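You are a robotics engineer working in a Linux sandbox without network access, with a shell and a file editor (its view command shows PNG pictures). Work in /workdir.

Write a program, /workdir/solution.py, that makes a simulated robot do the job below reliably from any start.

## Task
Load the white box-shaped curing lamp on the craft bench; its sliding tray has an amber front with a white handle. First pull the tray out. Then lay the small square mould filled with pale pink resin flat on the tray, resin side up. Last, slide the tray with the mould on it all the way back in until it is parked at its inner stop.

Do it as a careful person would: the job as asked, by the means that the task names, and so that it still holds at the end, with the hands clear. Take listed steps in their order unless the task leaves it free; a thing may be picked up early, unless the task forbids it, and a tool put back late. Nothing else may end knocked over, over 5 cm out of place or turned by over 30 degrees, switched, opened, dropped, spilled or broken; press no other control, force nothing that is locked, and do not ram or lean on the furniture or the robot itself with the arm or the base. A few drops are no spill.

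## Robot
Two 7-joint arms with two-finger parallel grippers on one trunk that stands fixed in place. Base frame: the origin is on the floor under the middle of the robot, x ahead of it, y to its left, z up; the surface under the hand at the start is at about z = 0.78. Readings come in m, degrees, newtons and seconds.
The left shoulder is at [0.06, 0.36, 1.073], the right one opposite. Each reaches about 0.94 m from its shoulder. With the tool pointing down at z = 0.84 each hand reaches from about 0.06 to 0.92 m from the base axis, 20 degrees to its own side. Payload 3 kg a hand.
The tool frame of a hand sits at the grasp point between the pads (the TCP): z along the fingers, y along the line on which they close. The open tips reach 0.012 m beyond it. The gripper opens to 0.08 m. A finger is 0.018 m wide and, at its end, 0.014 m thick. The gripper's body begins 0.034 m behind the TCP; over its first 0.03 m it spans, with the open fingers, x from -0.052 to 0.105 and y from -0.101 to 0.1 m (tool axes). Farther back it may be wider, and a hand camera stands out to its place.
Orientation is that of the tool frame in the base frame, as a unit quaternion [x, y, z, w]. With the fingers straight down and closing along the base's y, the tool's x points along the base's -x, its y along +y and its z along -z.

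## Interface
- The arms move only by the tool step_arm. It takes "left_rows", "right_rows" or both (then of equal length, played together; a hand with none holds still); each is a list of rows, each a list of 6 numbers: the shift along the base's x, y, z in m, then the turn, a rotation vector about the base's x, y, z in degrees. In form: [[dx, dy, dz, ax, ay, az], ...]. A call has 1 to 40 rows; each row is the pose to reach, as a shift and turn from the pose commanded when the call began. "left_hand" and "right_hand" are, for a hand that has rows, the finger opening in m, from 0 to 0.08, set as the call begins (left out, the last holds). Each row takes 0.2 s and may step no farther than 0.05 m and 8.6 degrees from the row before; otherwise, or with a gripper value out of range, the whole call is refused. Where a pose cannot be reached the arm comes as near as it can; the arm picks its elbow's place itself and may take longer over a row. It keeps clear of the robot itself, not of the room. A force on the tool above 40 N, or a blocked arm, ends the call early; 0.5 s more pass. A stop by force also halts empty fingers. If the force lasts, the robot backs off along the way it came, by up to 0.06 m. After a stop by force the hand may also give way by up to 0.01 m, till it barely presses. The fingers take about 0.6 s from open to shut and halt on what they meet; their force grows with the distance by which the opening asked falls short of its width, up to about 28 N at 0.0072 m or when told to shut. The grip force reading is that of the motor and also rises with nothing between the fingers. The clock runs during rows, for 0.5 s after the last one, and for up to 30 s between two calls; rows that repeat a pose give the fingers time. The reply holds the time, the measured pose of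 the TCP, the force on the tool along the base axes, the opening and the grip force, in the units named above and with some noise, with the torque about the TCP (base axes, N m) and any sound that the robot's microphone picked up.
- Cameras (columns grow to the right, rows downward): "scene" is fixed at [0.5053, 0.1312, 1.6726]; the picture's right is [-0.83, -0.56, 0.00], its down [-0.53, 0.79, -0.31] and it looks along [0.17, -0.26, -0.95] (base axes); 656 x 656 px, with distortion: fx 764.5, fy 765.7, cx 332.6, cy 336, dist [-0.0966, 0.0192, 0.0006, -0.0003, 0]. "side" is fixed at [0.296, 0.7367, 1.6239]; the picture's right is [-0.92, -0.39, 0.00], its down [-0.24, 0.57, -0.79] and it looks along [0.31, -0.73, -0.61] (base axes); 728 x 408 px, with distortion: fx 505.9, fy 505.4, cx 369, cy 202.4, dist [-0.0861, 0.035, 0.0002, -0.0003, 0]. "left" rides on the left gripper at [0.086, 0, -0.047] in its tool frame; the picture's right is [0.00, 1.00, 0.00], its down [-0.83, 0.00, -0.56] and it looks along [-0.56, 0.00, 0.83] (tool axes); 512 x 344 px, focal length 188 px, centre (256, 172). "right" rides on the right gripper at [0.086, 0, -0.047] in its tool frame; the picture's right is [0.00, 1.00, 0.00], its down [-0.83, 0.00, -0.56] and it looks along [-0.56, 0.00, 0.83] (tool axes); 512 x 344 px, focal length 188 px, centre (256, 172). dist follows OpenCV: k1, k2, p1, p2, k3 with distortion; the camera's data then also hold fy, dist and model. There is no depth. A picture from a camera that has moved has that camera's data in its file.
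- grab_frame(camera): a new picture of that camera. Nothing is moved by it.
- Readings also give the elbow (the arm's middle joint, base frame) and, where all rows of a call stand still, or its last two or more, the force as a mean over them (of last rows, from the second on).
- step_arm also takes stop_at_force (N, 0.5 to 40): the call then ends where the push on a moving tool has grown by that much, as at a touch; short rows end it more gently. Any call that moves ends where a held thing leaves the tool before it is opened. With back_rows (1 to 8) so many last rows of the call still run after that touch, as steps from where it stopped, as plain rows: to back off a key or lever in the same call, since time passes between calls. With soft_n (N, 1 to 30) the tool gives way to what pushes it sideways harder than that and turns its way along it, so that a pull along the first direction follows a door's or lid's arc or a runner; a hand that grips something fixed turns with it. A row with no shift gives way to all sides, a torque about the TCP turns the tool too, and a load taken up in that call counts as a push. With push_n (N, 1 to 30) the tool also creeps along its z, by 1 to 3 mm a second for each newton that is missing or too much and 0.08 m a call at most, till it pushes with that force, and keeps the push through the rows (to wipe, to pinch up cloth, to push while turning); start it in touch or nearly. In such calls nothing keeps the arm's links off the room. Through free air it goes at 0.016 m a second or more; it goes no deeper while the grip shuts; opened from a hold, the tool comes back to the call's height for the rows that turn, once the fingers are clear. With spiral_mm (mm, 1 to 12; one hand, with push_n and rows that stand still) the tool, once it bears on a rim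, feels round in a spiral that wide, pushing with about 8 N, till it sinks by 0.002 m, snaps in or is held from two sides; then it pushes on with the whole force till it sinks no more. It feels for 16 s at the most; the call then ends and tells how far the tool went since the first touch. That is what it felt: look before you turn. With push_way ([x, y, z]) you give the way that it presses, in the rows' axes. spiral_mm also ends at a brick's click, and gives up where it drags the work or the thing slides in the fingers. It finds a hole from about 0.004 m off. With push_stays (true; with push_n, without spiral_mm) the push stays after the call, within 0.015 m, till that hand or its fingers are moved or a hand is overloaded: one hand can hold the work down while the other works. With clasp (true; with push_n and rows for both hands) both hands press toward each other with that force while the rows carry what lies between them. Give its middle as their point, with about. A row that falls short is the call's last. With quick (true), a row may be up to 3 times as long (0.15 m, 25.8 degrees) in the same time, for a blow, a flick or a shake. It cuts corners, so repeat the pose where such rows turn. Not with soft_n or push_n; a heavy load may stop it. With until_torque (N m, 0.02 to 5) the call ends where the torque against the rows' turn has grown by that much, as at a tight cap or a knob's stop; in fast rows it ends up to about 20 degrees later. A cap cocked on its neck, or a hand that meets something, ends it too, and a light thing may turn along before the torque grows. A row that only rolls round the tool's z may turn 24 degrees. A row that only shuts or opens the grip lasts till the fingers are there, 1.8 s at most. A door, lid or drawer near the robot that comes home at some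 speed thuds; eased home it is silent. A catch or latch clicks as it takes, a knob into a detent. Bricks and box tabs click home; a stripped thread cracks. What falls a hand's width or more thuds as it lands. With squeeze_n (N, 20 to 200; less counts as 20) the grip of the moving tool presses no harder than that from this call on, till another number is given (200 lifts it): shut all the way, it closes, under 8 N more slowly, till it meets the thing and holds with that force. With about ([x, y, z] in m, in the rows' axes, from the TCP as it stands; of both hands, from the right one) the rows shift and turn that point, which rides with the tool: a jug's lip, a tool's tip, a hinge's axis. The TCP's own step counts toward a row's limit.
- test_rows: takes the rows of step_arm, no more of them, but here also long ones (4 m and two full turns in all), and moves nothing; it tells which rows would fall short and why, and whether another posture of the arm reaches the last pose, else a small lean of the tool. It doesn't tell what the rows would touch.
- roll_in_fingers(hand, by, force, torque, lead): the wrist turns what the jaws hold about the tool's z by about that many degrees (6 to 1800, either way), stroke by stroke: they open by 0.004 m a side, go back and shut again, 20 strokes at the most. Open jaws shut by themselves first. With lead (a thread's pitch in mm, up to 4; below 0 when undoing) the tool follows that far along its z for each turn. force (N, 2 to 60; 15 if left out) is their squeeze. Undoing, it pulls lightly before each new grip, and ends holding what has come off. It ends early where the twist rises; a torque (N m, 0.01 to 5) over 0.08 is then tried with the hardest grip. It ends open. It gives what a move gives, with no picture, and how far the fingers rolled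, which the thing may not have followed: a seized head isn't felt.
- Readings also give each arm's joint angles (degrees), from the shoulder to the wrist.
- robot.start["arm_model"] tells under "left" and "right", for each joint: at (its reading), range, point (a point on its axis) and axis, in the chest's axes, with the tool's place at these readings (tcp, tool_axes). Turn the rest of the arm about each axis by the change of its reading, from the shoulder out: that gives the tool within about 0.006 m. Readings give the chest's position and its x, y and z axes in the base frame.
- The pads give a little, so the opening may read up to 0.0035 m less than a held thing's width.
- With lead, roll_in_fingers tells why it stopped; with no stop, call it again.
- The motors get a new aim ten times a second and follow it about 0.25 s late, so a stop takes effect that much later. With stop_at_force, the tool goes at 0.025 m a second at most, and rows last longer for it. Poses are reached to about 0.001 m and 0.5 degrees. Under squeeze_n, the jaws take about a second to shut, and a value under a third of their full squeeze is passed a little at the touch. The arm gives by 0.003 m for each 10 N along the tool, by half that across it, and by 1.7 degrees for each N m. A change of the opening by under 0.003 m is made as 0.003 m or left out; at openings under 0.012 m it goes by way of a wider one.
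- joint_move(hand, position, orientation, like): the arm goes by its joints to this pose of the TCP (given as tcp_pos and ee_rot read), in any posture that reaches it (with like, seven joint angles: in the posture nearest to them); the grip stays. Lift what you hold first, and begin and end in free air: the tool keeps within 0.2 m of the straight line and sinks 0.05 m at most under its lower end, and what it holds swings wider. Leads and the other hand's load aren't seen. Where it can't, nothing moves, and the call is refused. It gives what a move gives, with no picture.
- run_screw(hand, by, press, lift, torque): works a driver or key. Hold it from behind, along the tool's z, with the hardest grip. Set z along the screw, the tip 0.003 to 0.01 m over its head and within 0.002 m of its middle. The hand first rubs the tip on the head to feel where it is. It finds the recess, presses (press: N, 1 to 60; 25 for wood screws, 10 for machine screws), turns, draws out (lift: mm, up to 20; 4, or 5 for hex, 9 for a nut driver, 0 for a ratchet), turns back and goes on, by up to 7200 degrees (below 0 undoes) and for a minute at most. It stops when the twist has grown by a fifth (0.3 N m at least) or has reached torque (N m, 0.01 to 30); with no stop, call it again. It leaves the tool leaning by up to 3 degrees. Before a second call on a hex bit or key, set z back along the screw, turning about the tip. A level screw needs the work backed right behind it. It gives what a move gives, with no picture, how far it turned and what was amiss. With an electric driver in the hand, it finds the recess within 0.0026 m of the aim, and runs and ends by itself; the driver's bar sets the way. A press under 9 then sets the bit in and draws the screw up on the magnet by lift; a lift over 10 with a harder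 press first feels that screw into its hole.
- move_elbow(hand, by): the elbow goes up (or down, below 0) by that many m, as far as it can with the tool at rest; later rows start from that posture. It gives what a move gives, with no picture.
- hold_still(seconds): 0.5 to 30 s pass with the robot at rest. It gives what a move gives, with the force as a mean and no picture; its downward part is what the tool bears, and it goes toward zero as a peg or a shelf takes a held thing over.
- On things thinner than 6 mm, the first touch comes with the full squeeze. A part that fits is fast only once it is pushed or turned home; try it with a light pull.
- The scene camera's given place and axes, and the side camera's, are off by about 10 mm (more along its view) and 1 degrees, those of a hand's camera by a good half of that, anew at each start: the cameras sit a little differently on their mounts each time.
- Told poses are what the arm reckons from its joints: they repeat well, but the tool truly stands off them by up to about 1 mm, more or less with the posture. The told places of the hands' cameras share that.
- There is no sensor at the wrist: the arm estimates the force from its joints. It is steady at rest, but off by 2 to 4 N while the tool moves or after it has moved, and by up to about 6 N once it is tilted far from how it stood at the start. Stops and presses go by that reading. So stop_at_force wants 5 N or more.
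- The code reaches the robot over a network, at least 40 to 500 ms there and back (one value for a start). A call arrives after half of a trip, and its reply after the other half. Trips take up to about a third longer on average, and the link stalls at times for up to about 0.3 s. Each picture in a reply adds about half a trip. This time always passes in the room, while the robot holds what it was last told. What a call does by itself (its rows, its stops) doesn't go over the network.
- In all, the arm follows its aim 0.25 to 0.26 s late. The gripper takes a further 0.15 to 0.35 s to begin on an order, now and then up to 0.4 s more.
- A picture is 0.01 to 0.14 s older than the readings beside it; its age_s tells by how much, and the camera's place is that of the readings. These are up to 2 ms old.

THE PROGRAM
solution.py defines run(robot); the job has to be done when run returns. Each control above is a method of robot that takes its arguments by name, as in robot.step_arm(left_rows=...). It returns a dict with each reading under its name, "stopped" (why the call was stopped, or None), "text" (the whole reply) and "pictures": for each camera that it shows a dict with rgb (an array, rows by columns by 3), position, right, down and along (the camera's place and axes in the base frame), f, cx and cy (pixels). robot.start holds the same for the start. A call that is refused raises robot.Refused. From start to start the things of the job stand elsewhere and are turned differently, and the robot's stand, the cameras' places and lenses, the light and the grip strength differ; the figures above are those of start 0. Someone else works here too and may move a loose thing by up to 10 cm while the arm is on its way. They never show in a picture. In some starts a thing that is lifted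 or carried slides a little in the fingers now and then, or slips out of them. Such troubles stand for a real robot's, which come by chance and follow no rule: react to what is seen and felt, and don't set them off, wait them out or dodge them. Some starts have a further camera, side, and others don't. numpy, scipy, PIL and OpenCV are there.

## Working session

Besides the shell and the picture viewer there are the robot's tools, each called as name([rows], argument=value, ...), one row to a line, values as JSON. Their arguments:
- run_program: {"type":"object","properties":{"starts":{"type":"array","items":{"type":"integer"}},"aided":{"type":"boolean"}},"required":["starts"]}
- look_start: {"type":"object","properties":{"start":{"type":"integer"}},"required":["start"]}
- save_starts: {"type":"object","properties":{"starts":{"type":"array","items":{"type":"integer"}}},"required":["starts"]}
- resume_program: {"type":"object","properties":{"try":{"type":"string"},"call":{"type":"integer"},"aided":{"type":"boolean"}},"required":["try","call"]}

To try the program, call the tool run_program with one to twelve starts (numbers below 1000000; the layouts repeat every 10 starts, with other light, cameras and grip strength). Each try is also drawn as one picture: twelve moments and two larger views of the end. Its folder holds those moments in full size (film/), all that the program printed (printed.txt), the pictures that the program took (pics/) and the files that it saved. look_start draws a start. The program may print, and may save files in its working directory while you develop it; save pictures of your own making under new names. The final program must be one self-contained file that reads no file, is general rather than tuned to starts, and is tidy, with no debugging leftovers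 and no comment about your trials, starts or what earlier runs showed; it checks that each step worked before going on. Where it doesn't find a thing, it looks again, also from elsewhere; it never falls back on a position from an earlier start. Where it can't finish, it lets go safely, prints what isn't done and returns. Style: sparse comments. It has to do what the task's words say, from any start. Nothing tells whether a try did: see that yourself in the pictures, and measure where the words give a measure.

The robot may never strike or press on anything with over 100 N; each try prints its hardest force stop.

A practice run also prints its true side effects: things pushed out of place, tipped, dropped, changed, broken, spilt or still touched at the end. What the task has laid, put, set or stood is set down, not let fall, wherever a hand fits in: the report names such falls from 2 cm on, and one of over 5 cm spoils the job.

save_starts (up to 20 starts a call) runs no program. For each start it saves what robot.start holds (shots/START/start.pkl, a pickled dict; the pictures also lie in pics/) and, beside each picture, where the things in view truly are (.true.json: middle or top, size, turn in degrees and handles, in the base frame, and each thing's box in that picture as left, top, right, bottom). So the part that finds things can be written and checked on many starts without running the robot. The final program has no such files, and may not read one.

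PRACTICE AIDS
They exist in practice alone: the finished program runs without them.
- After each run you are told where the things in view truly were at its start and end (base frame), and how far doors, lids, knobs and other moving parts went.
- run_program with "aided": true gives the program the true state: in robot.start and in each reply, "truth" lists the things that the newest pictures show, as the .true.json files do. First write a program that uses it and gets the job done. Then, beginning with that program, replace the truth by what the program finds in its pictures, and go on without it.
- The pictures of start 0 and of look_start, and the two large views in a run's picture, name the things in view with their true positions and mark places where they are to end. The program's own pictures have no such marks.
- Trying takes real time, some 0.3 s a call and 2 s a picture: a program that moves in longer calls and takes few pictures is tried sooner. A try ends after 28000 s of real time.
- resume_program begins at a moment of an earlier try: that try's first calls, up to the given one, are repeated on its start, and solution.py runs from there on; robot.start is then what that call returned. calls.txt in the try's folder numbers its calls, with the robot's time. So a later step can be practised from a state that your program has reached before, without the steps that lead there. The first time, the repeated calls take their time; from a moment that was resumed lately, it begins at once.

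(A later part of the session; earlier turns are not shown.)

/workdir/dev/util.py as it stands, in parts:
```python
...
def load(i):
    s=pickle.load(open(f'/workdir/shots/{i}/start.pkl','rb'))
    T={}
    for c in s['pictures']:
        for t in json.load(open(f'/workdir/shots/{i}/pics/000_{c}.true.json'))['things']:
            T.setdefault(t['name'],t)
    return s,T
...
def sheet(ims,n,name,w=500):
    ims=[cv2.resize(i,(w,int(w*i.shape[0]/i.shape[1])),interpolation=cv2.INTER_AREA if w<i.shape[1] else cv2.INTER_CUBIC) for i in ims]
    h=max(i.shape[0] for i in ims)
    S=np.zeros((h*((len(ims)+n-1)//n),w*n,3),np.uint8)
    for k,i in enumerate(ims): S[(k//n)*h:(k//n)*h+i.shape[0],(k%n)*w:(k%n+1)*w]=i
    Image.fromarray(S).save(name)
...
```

```bash
cd /workdir/dev; cat > v.py <<'E'
from util import *
S=pickle.load(open('/workdir/runs/004_start1/shots.pkl','rb'))
print([(i,s['tag'],s['cam']) for i,s in enumerate(S)])
ims=[]
for s in S[:12]:
    im=s['pic']['rgb'].copy(); cv2.putText(im,s['tag'],(5,15),0,0.5,(255,0,0),1); ims.append(im)
sheet(ims,3,'/tmp/a.png',512)
ims=[]
for s in S[12:]:
    if s['cam']!='right': continue
    im=s['pic']['rgb'].copy(); cv2.putText(im,s['tag'],(5,15),0,0.5,(255,0,0),1); ims.append(im)
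sheet(ims[:20],4,'/tmp/b.png',450)
print({k:v for k,v in S[0]['pic'].items() if k!='rgb'})
E
python3 v.py
```

```text
[(0, 'survey', 'right'), (1, 'cal', 'right'), (2, 'cal', 'right'), (3, 'cal', 'right'), (4, 'cal', 'right'), (5, 'pre', 'right'), (6, 'at', 'right'), (7, 'grip', 'right'), (8, 'half', 'right'), (9, 'out', 'right'), (10, 'open', 'right'), (11, 'open', 'right'), (12, 'msurvey', 'right'), (13, 'msurvey', 'scene'), (14, 'mould', 'right'), (15, 'mould', 'right'), (16, 'mould', 'right'), (17, 'astride', 'right'), (18, 'held', 'right'), (19, 'lifted', 'right'), (20, 'near', 'right'), (21, 'high', 'right'), (22, 'over', 'right'), (23, 'low', 'right'), (24, 'down', 'right'), (25, 'released', 'right'), (26, 'placed', 'right'), (27, 'placed', 'right'), (28, 'placed', 'right'), (29, 'regrip', 'right'), (30, 'push', 'right'), (31, 'push', 'right'), (32, 'push', 'right'), (33, 'push', 'right'), (34, 'push', 'right'), (35, 'shut', 'right'), (36, 'shut', 'right')]
{'position': array([ 0.6266, -0.0993,  1.0721]), 'right': array([ 0.0008, -1.    ,  0.0037]), 'down': array([-0.995 , -0.0011, -0.1   ]), 'along': array([ 0.1   , -0.0035, -0.995 ]), 'f': 188.2, 'cx': 256.0, 'cy': 172.0, 'age_s': 0.041}
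```

View /tmp/a.png

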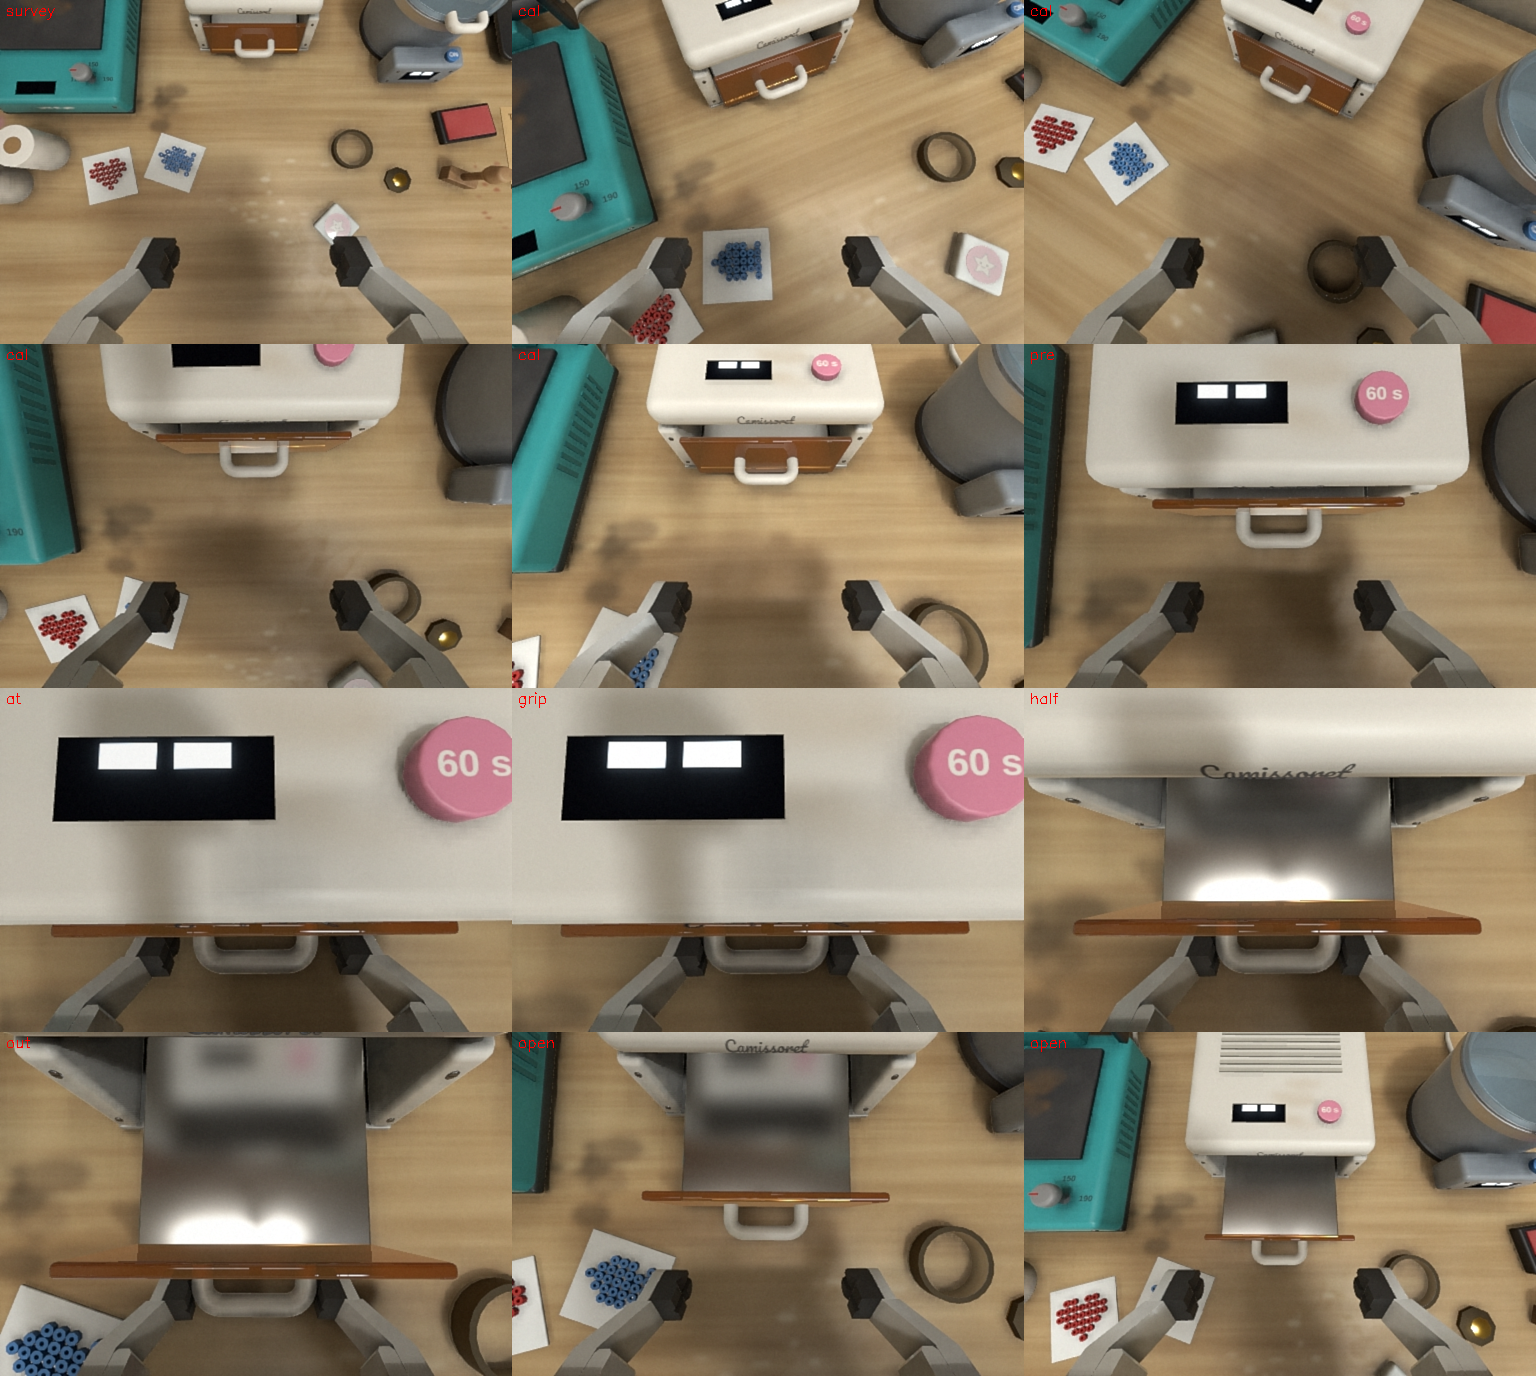

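View /tmp/b.png

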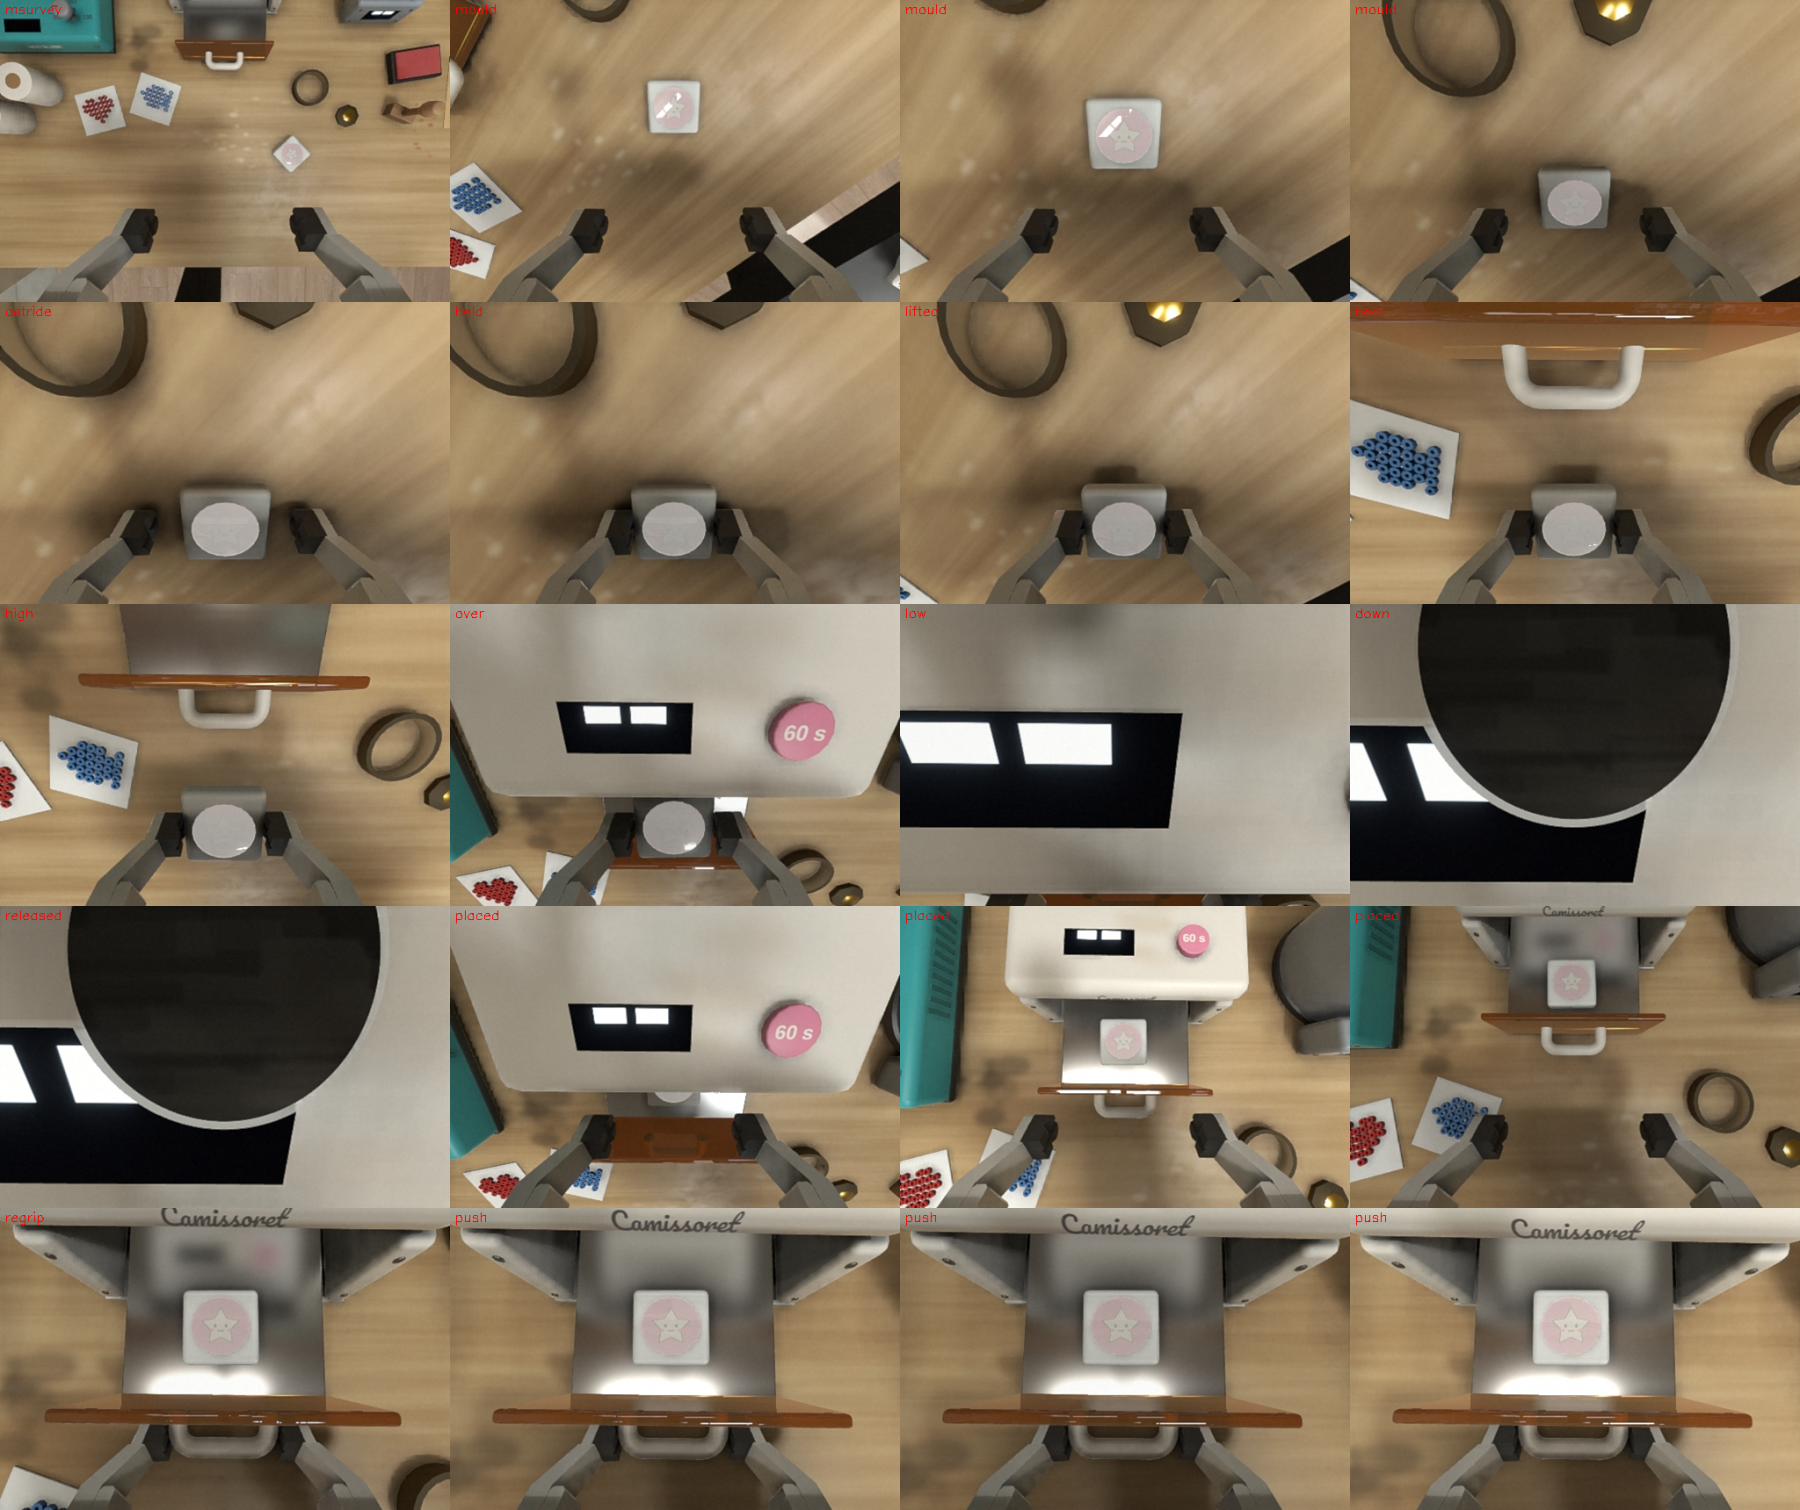

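```bash
cd /workdir/dev; cat > v.py <<'E'
from util import *
S=pickle.load(open('/workdir/runs/005_start2/shots.pkl','rb'))
print([(i,s['tag']) for i,s in enumerate(S)])
a=S[4]['pic']['rgb'][0:170,110:400]; b=S[1]['pic']['rgb'][0:170,110:400]
S2=pickle.load(open('/workdir/runs/006_start3/shots.pkl','rb'))
print([(i,s['tag'],s['truth']['curing tray']['now']) for i,s in enumerate(S2)])
c=S2[3]['pic']['rgb']; d=S2[4]['pic']['rgb']
sheet([a,b,c,d],2,'/tmp/a.png',850)
E
python3 v.py
```

```text
[(0, 'survey'), (1, 'cal'), (2, 'cal'), (3, 'cal'), (4, 'cal'), (5, 'pre'), (6, 'grip'), (7, 'slide'), (8, 'slide'), (9, 'slide'), (10, 'slide'), (11, 'slide'), (12, 'slide'), (13, 'slide'), (14, 'slide')]
[(0, 'pre', 0.0), (1, 'slide', 0.0266), (2, 'slide', 0.0543), (3, 'slide', 0.0827), (4, 'slide', 0.1092), (5, 'slide', 0.084), (6, 'slide', 0.0557), (7, 'slide', 0.0276), (8, 'slide', -0.0), (9, 'x', 0.0), (10, 'slide', 0.0261), (11, 'slide', 0.0547), (12, 'slide', 0.0824), (13, 'slide', 0.1089), (14, 'slide', 0.0842), (15, 'slide', 0.0559), (16, 'slide', 0.0267), (17, 'slide', -0.0), (18, 'x', -0.0)]
```

View /tmp/a.png

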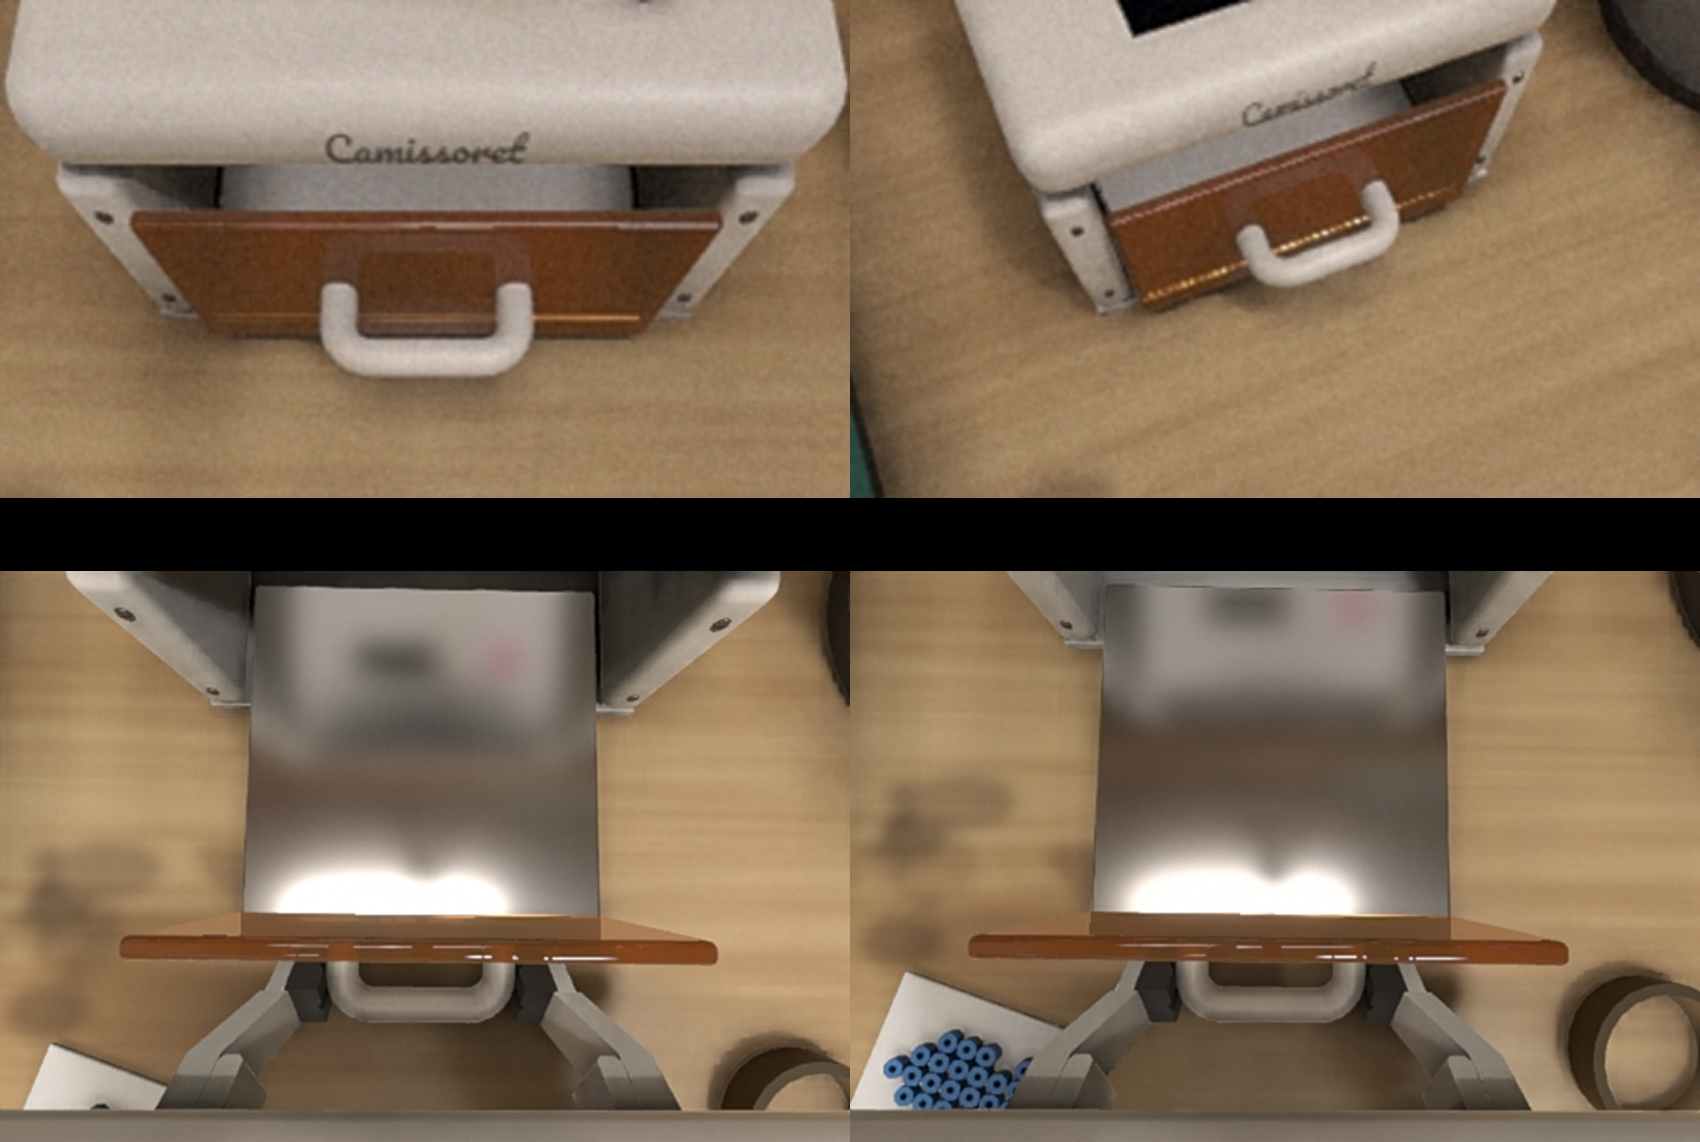

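```bash
cd /workdir/dev; cat > vis0.py <<'E'
import cv2
import numpy as np
from scipy.optimize import least_squares
from scipy.spatial.transform import Rotation as Rot

CHANNELS = {
    'dark': (-0.33, -0.34, -0.33),
    'light': (0.33, 0.34, 0.33),
    'pink': (1.0, -1.0, 0.0),
    'pale': (-0.6, 0.0, 1.0),
    'amber': (0.0, -0.3, -0.7),
}

class View:
    def __init__(self, pic, gap=0.08):
        self.pic = pic
        self.rgb = np.asarray(pic['rgb'], np.float32)[..., :3]
        self.origin = np.array(pic['position'], float)
        self.axes = np.array([pic['right'], pic['down'], pic['along']], float)
        self.cache = {}

    def channel(self, name):
        if name not in self.cache:
            self.cache[name] = cv2.GaussianBlur(self.rgb @ np.float32(CHANNELS[name]), (0, 0), 0.7)
        return self.cache[name]

    def project(self, points, mount):
        q = ((points - self.origin) @ self.axes.T - mount[:3]) @ Rot.from_rotvec(mount[3:]).as_matrix()
        depth = np.maximum(q[..., 2], 1e-3)
        x, y = q[..., 0] / depth, q[..., 1] / depth
        p = self.pic
        return np.stack([p['f'] * x + p['cx'], p.get('fy', p['f']) * y + p['cy']], -1)

    def eye(self, mount):
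        return self.origin + mount[:3] @ self.axes

def ball(n=80):
    k = np.arange(n) + 0.5
    z = 1 - 2 * k / n
    a = k * 2.399963
    d = np.c_[np.sqrt(1 - z * z) * np.cos(a), np.sqrt(1 - z * z) * np.sin(a), z]
    return np.r_[d, np.eye(3), -np.eye(3)]

def block(lo, hi, r=0.0):
    lo, hi = np.array(lo) + r, np.array(hi) - r
    d = ball() if r else np.zeros((1, 3))
    c = np.array([[x, y, z] for x in (0, 1) for y in (0, 1) for z in (0, 1)])
    return ((lo + c * (hi - lo))[:, None] + r * d).reshape(-1, 3)

def drum(x, y, r, z0, z1):
    a = np.linspace(0, 2 * np.pi, 24, endpoint=False)
    return np.concatenate([np.c_[x + r * np.cos(a), y + r * np.sin(a), np.full(24, z)] for z in (z0, z1)])

def place(points, pose):
    c, s = np.cos(pose[3]), np.sin(pose[3])
    return points @ np.array([[c, s, 0], [-s, c, 0], [0, 0, 1]]) + pose[:3]

def unplace(points, pose):
    c, s = np.cos(pose[3]), np.sin(pose[3])
    return (points - pose[:3]) @ np.array([[c, -s, 0], [s, c, 0], [0, 0, 1]])

def hidden(points, eye, lo, hi):
    d = eye - points
    d = np.where(np.abs(d) < 1e-9, 1e-9, d)
    a, b = (lo - points) / d, (hi - points) / d
    near, far = np.minimum(a, b).max(1), np.maximum(a, b).min(1)
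    return (far > np.maximum(near, 0)) & (near < 1)
E
cat > fitdims.py <<'E'
from util import *
from vis0 import *
import glob,sys
D=dict(dx0=.021,dx1=.039,dy0=-.003,dy1=.043,dz=.083,bx=.035,by=-.045,br=.0105,bz=.087,
 hx=0.0,hy=.085,hz0=.062,hz1=.083,hr=.008,ax0=-.006,ax1=-.001,ay=.07,az0=.008,az1=.05,ar=.0015,rr=.005,ly=.025,px=0.0,py=.084,pr=.002)
try: D.update(json.load(open('dims.json')))
except: pass
def parts(D):
    g=type('g',(),D);r=g.rr
    return [
     ('display',block([g.dx0,g.dy0,g.dz],[g.dx1,g.dy1,g.dz]),'dark',0,None,0.005),
     ('button',drum(g.bx,g.by,g.br,g.dz,g.bz),'pink',0,None,0),
     ('hood',block([g.hx,-g.hy,g.hz0],[.15,g.hy,g.hz1],g.hr),'pale',0,lambda p:(np.abs(p[:,1])>.07)&(p[:,0]<.1)&(p[:,0]>.012),0.02),
     ('postl',block([g.px,.07,0],[.15,g.py,.058],g.pr),'pale',0,lambda p:(p[:,1]>.08)&(p[:,0]<.01)&(p[:,2]>.01)&(p[:,2]<.052),0.02),
     ('postr',block([g.px,-g.py,0],[.15,-.07,.058],g.pr),'pale',0,lambda p:(p[:,1]<-.08)&(p[:,0]<.01)&(p[:,2]>.01)&(p[:,2]<.052),0.02),
     ('amber',block([g.ax0,-g.ay,g.az0],[g.ax1,g.ay,g.az1],g.ar),'amber',1,lambda p:p[:,2]>.02,0.01),
     ('bar',block([-.029-r,-.016-r,.03-r],[-.029+r,.016+r,.03+r],r),'pale',1,None,0.02),
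     ('legl',block([-.02-r,g.ly-r,.03-r],[-.008+r,g.ly+r,.03+r],r),'pale',1,None,0.008),
     ('legr',block([-.02-r,-g.ly-r,.03-r],[-.008+r,-g.ly+r,.03+r],r),'pale',1,None,0.008)]
def samples(v,mount,pose,op,P):
    out=[];eye=unplace(v.eye(mount),pose)
    for k,(name,pts,ch,mv,keep,minlen) in enumerate(P):
        q=pts-[op*mv,0,0]
        uv=v.project(place(q,pose),mount)
        idx=cv2.convexHull(uv.astype(np.float32),returnPoints=False).ravel()
        I=[];J=[];T=[];N=[]
        cen=uv[idx].mean(0)
        for a,b in zip(idx,np.roll(idx,-1)):
            L=np.linalg.norm(uv[b]-uv[a])
            if np.linalg.norm(pts[a]-pts[b])<minlen or L<.5: continue
            n=int(min(20,max(1,L//4)));t=(np.arange(n)+.5)/n
            if minlen: t=.5+(t-.5)*max(0,1-4/L)
            e=(uv[b]-uv[a])/L;nn=np.array([e[1],-e[0]])
            if nn@(uv[a]-cen)<0: nn=-nn
            I+=[a]*n;J+=[b]*n;T+=list(t);N+=[nn]*n
        if not I: continue
        I,J,T,N=map(np.array,(I,J,T,N))
        p=pts[I]*(1-T[:,None])+pts[J]*T[:,None]
        ok=np.ones(len(p),bool) if keep is None else keep(p)
        p=p-[op*mv,0,0]
        if name not in('hood','display','button'): ok&=~hidden(p,eye,np.array([0,-.086,.062]),np.array([.15,.086,.082]))
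        if name!='amber': ok&=~hidden(p,eye,np.array([-.007-op,-.071,.006]),np.array([-op,.071,.051]))
        u=v.project(place(p,pose),mount)
        ok&=(u[:,0]>5)&(u[:,0]<506)&(u[:,1]>5)&(u[:,1]<300)
        if ok.any(): out.append((k,I[ok],J[ok],T[ok],N[ok],u[ok]))
    return out
def search(img,u,N,R):
    t=np.arange(-R-1,R+1.01,.5)
    m=(u[:,None]+t[None,:,None]*N[:,None]).astype(np.float32)
    f=cv2.remap(img,m[...,0],m[...,1],cv2.INTER_LINEAR,borderMode=cv2.BORDER_REPLICATE)
    g=f[:,:-4]-f[:,4:];t=t[2:-2]
    k=(g*np.exp(-.5*(t/R)**2)).argmax(1);r=np.arange(len(u))
    for _ in range(3):
        k=np.clip(k,1,len(t)-2);k=k+(g[r,k+1]>g[r,k])-(g[r,k-1]>g[r,k])*1
    edge=(k>0)&(k<len(t)-1);k=np.clip(k,1,len(t)-2)
    a,b,c=g[r,k-1],g[r,k],g[r,k+1]
    s=t[k]+.25*np.clip((a-c)/np.minimum(a-2*b+c,-1e-6),-1,1)
    return u+s[:,None]*N,edge&(b>4)
data=[]
for n in ['004_start0','004_start1']+[f'005_start{i}' for i in range(2,13)]:
    S=pickle.load(open(f'/workdir/runs/{n}/shots.pkl','rb'));V=[]
    for s in S:
        if s['tag'] in('cal','pre','open') or (s['tag']=='survey'):
            t=s['truth'];H=np.array(t['curing tray']['handles'][0]);op=t['curing tray']['now'];yaw=np.radians(t['uv lamp']['yaw']+90) if 'uv lamp' in t else 0
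            yaw=(yaw+np.pi/4)%(np.pi/2)-np.pi/4
            pose=np.r_[H+(.029+op)*np.array([np.cos(yaw),np.sin(yaw),0])-[0,0,.03],yaw]
            V.append((View(s['pic']),pose,op))
    data.append((n,V))
try: M=np.load('mounts.npy')
except: M=np.zeros((len(data),6))
sig=np.r_[[.006]*3,[.012]*3]
def matches(V,m,P,R):
    out=[]
    for v,pose,op in V:
        for k,I,J,T,N,u in samples(v,m,pose,op,P):
            w,ok=search(v.channel(P[k][2]),u,N,R)
            if ok.any(): out.append((v,pose,op,k,I[ok],J[ok],T[ok],N[ok],w[ok]))
    return out
def resid(mt,m,P):
    return np.concatenate([((v.project(place(P[k][1][I]*(1-T[:,None])+P[k][1][J]*T[:,None]-[op*P[k][3],0,0],pose),m)-w)*N).sum(1) for v,pose,op,k,I,J,T,N,w in mt])
if __name__=='__main__':
  free=[k for k in D if k not in('ar','pr','az0')]
  D0=dict(D)
  for R,joint in eval(sys.argv[1]):
    P=parts(D);MT=[matches(V,m,P,R) for (n,V),m in zip(data,M)]
    for it in range(3):
        P=parts(D);nf=len(free);A=np.zeros((nf+6*len(M),)*2);b=np.zeros(len(A));allr=[]
        Pd=[parts({**D,k:D[k]+1e-5}) for k in free] if joint else []
        for i,mt in enumerate(MT):
            r=resid(mt,M[i],P);Jm=np.zeros((len(r),len(A)))
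            for j in range(6): Jm[:,nf+6*i+j]=(resid(mt,M[i]+1e-5*np.eye(6)[j],P)-r)/1e-5
            for j,Q in enumerate(Pd): Jm[:,j]=(resid(mt,M[i],Q)-r)/1e-5
            w=1/(1+(r/(R/4))**2)
            A+=Jm.T@(Jm*w[:,None]);b+=Jm.T@(r*w);allr.append(r)
        pr=np.r_[np.full(nf,1/.002**2),np.tile(1/sig**2,len(M))]
        x=-np.linalg.solve(A+np.diag(pr),b+pr*np.r_[[D[k]-D0[k] for k in free],M.ravel()])
        for j,k in enumerate(free): D[k]+=x[j]
        M+=x[nf:].reshape(-1,6)
    print(R,np.median(np.abs(np.concatenate(allr))))
  print({k:round(v*1000,1) for k,v in D.items()})
  print(np.c_[M[:,:3]*1000,np.degrees(M[:,3:])].round(2))
  json.dump(D,open('dims.json','w'));np.save('mounts.npy',M)
  P=parts(D)
  for k in range(len(P)):
    r=np.concatenate([resid([x for x in mt if x[3]==k],M[i],P) for i,mt in enumerate(MT) if any(x[3]==k for x in mt)]);print(P[k][0],len(r),np.median(r).round(2),np.median(np.abs(r)).round(2),(np.abs(r)<1).mean().round(2))
  ims=[]
  for i,j in((0,1),(0,5),(0,7),(2,2),(3,4),(5,5)):
    v,pose,op=data[i][1][j];im=cv2.resize(v.pic['rgb'],None,fx=2,fy=2,interpolation=cv2.INTER_CUBIC)
    for k,I,J,T,N,u in samples(v,M[i],pose,op,P):
        for p in u: cv2.circle(im,tuple(np.round((p*2+.5)*8).astype(int)),8,(0,255,0),-1,cv2.LINE_AA,3)
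    ims.append(im[:500,100:950])
  sheet(ims,2,'/tmp/a.png',850)
E
time python3 fitdims.py "[(14,0),(10,0),(6,1),(4,1),(3,1),(2,1),(2,1)]"
```

```text
14 2.150050937455108
10 1.879271232026253
6 0.5087589371564161
4 0.319149703555824
3 0.29381840160731343
2 0.2737570022957382
2 0.27133991577141015
{'dx0': np.float64(25.1), 'dx1': np.float64(44.6), 'dy0': np.float64(-4.7), 'dy1': np.float64(44.6), 'dz': np.float64(82.7), 'bx': np.float64(35.0), 'by': np.float64(-45.0), 'br': np.float64(10.7), 'bz': np.float64(86.5), 'hx': np.float64(0.0), 'hy': np.float64(89.9), 'hz0': np.float64(62.0), 'hz1': np.float64(80.5), 'hr': np.float64(7.5), 'ax0': np.float64(-6.5), 'ax1': np.float64(-3.5), 'ay': np.float64(73.3), 'az0': 8.0, 'az1': np.float64(56.9), 'ar': 1.5, 'rr': np.float64(4.9), 'ly': np.float64(25.1), 'px': np.float64(0.6), 'py': np.float64(89.6), 'pr': 2.0}
[[  2.41   0.51  -9.84   0.15  -0.17  -0.18]
 [  0.65   0.68  -1.2    0.02   0.2    0.5 ]
 [  0.09   0.59  13.05   0.49   0.26   0.33]
 [ -0.54   1.58  -9.28  -0.93   0.62  -0.43]
 [  2.5    1.64   0.12   0.07   0.03   0.31]
 [  7.6   -3.55  15.27   0.25   0.01  -0.2 ]
 [ -3.21   1.11  -4.64  -0.19  -0.29  -0.04]
 [  0.02   3.3    5.07  -0.45  -0.16  -0.38]
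 [  3.06   1.33   8.52   0.35   0.44   0.18]
 [  1.6    7.72  -5.31   0.15  -0.06  -0.62]
 [  4.85   0.72   2.42  -0.54   0.07  -0.36]
 [ -2.7   -3.02 -15.05  -0.08   0.44   0.33]
 [  2.15  -3.46   2.71  -0.44  -0.06   0.68]]
display 1596 0.0 0.21 0.95
button 685 0.03 0.25 0.95
hood 626 0.02 0.23 0.99
postl 527 0.0 0.24 0.94
postr 636 0.0 0.27 0.94
amber 2128 0.01 0.36 0.88
bar 1285 0.01 0.28 0.96
legl 406 -0.03 0.21 0.97
legr 398 0.03 0.27 0.94
real	0m14.610s
user	0m24.137s
sys	0m0.443s
```

View /tmp/a.png

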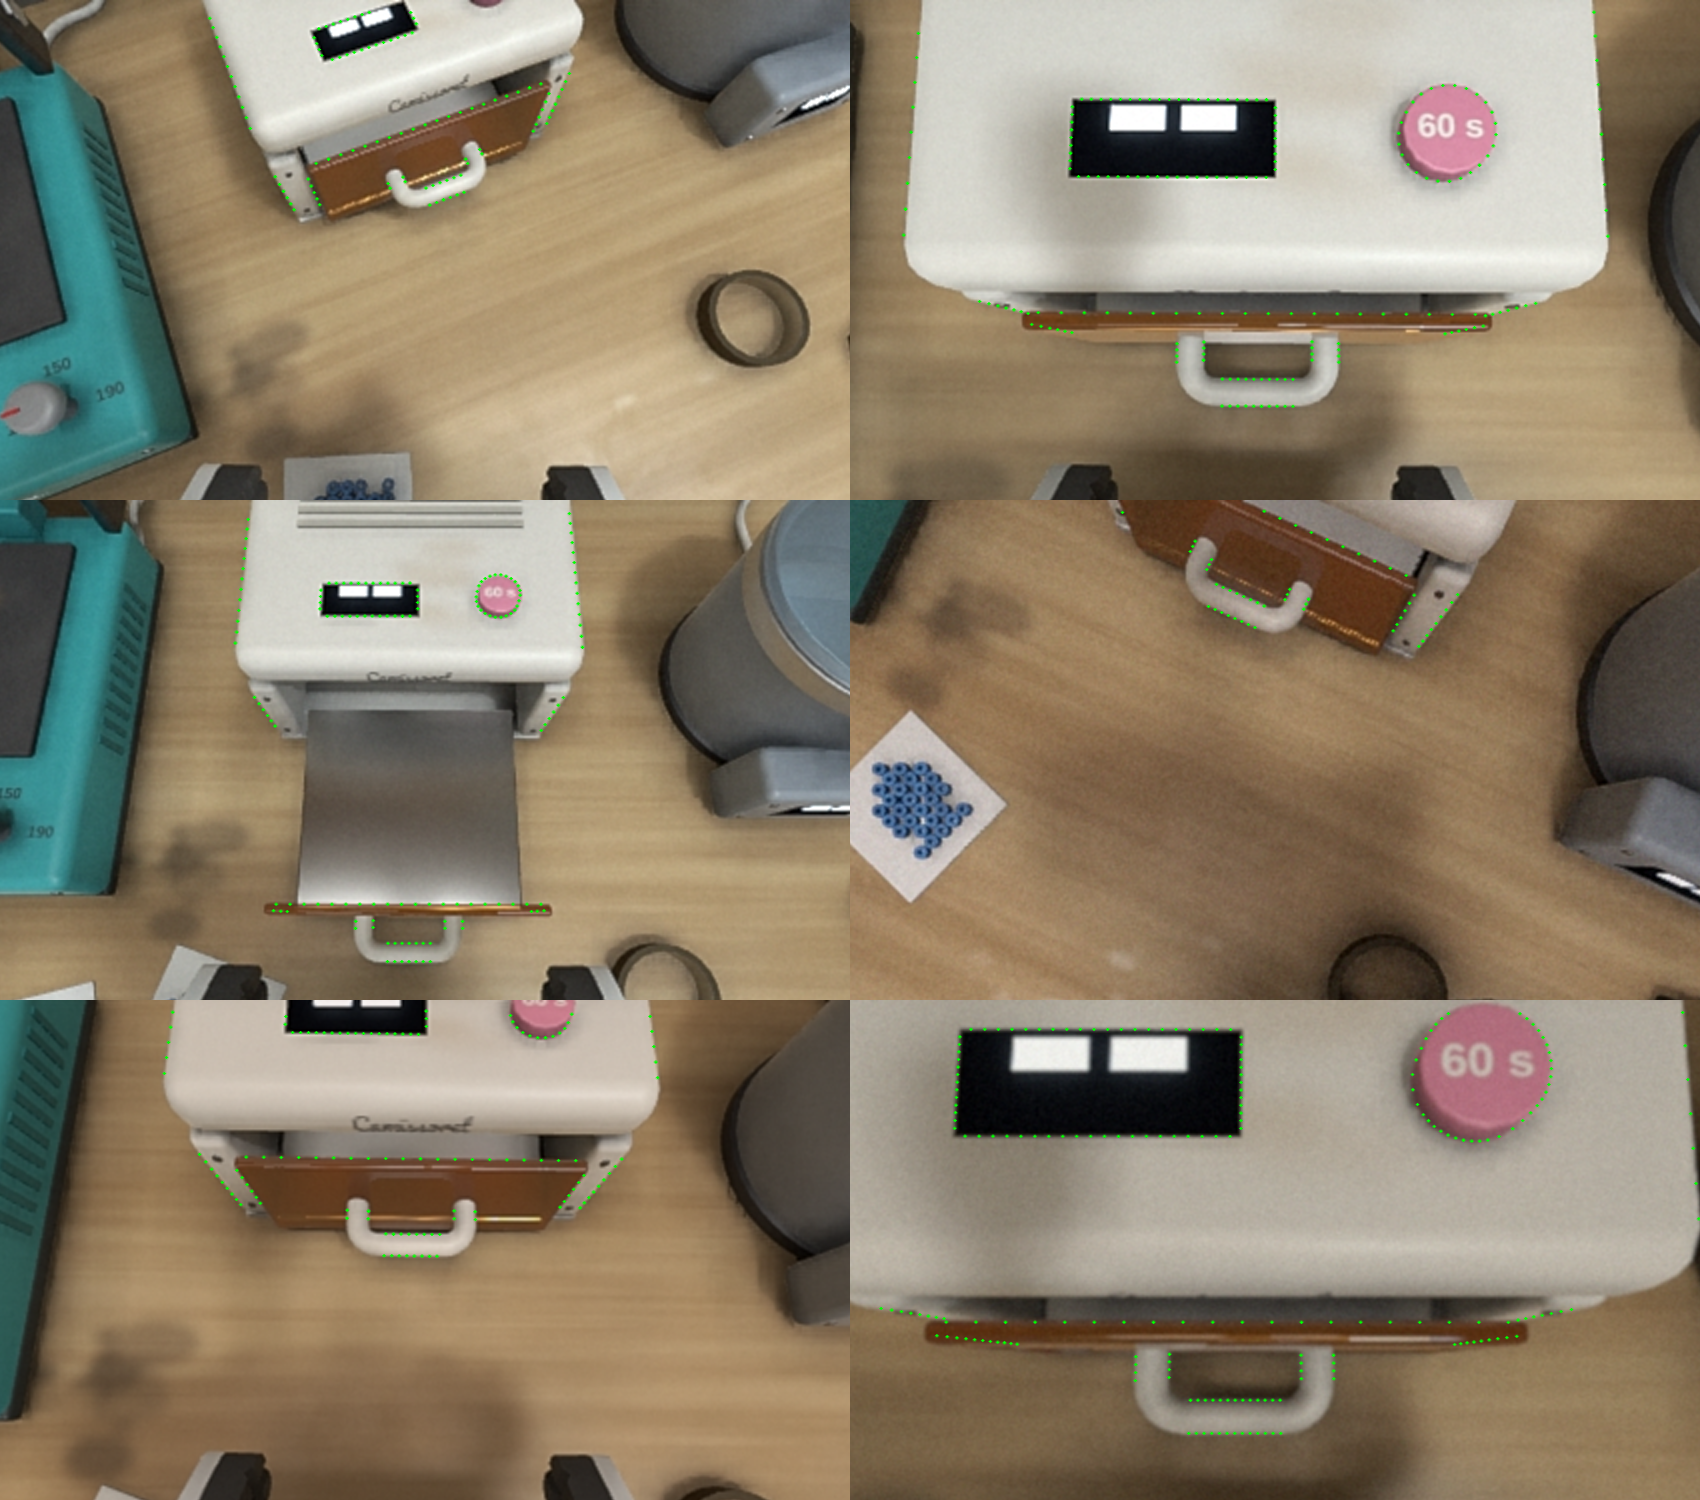

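```bash
cd /workdir/dev; cat > v.py <<'E'
from util import *
from vis0 import *
M=np.load('mounts.npy')
ims=[]
names=['004_start0','004_start1']+[f'005_start{i}' for i in range(2,13)]
for i in (0,2,3,5,9,11):
    S=pickle.load(open(f'/workdir/runs/{names[i]}/shots.pkl','rb'));s=S[3]
    v=View(s['pic']);R=Rot.from_quat(s['state']['right_ee_rot']);p=np.array(s['state']['right_tcp_pos']);g=s['state']['right_finger_gap']
    Z=4
    im=cv2.resize(s['pic']['rgb'],None,fx=Z,fy=Z,interpolation=cv2.INTER_CUBIC)
    for sg in (1,-1):
      for x in (-.009,.009):
        for y in (0,.014):
          for z in (-.006,.012):
            u=v.project(p+R.apply([x,sg*(g/2+y),z]),M[i]); cv2.circle(im,tuple(np.round(u*Z+(Z-1)/2).astype(int)),2,(0,255,0) if x>0 else (255,0,0),-1)
    ims.append(im[215*Z:300*Z,110*Z:400*Z])
sheet(ims,1,'/tmp/a.png',1160)
s,T=load(0);print([k for k in s]);print(s['text'][:1500])
E
python3 v.py
```

```text
['stopped', 'text', 'clock', 'left_tcp_pos', 'left_ee_rot', 'left_force', 'left_torque', 'left_finger_gap', 'left_finger_force', 'left_joint angles', 'left_elbow', 'right_tcp_pos', 'right_ee_rot', 'right_force', 'right_torque', 'right_finger_gap', 'right_finger_force', 'right_joint angles', 'right_elbow', 'chest position', 'chest axes', 'pictures', 'arm_model']
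clock: 0.0
left_tcp_pos: [0.5386, 0.1577, 1.07]
left_ee_rot: [0.0, 1.0, 0.0, 0.001]
left_force: [0.0, 0.0, 0.0]
left_torque: [0.0, 0.0, 0.0]
left_finger_gap: 0.0799
left_finger_force: 0.0
left_joint angles: [18.2, -4.7, 4.6, 124.2, 0.4, 60.4, 22.7]
left_elbow: [0.1111, 0.336, 1.3951]
right_tcp_pos: [0.5335, -0.3153, 1.0045]
right_ee_rot: [0.0, 1.0, 0.0, 0.0]
right_force: [0.0, 0.0, 0.0]
right_torque: [0.0, 0.0, 0.0]
right_finger_gap: 0.0799
right_finger_force: 0.0
right_joint angles: [2.2, -7.4, 3.1, 137.6, 0.5, 49.7, 5.0]
right_elbow: [0.101, -0.3541, 1.3969]
chest position: [-0.0003, -0.0, 1.0728]
chest axes: [[1.0, 0.0, 0.0], [0.0, 1.0, 0.0], [0.0, 0.0, 1.0]]
```

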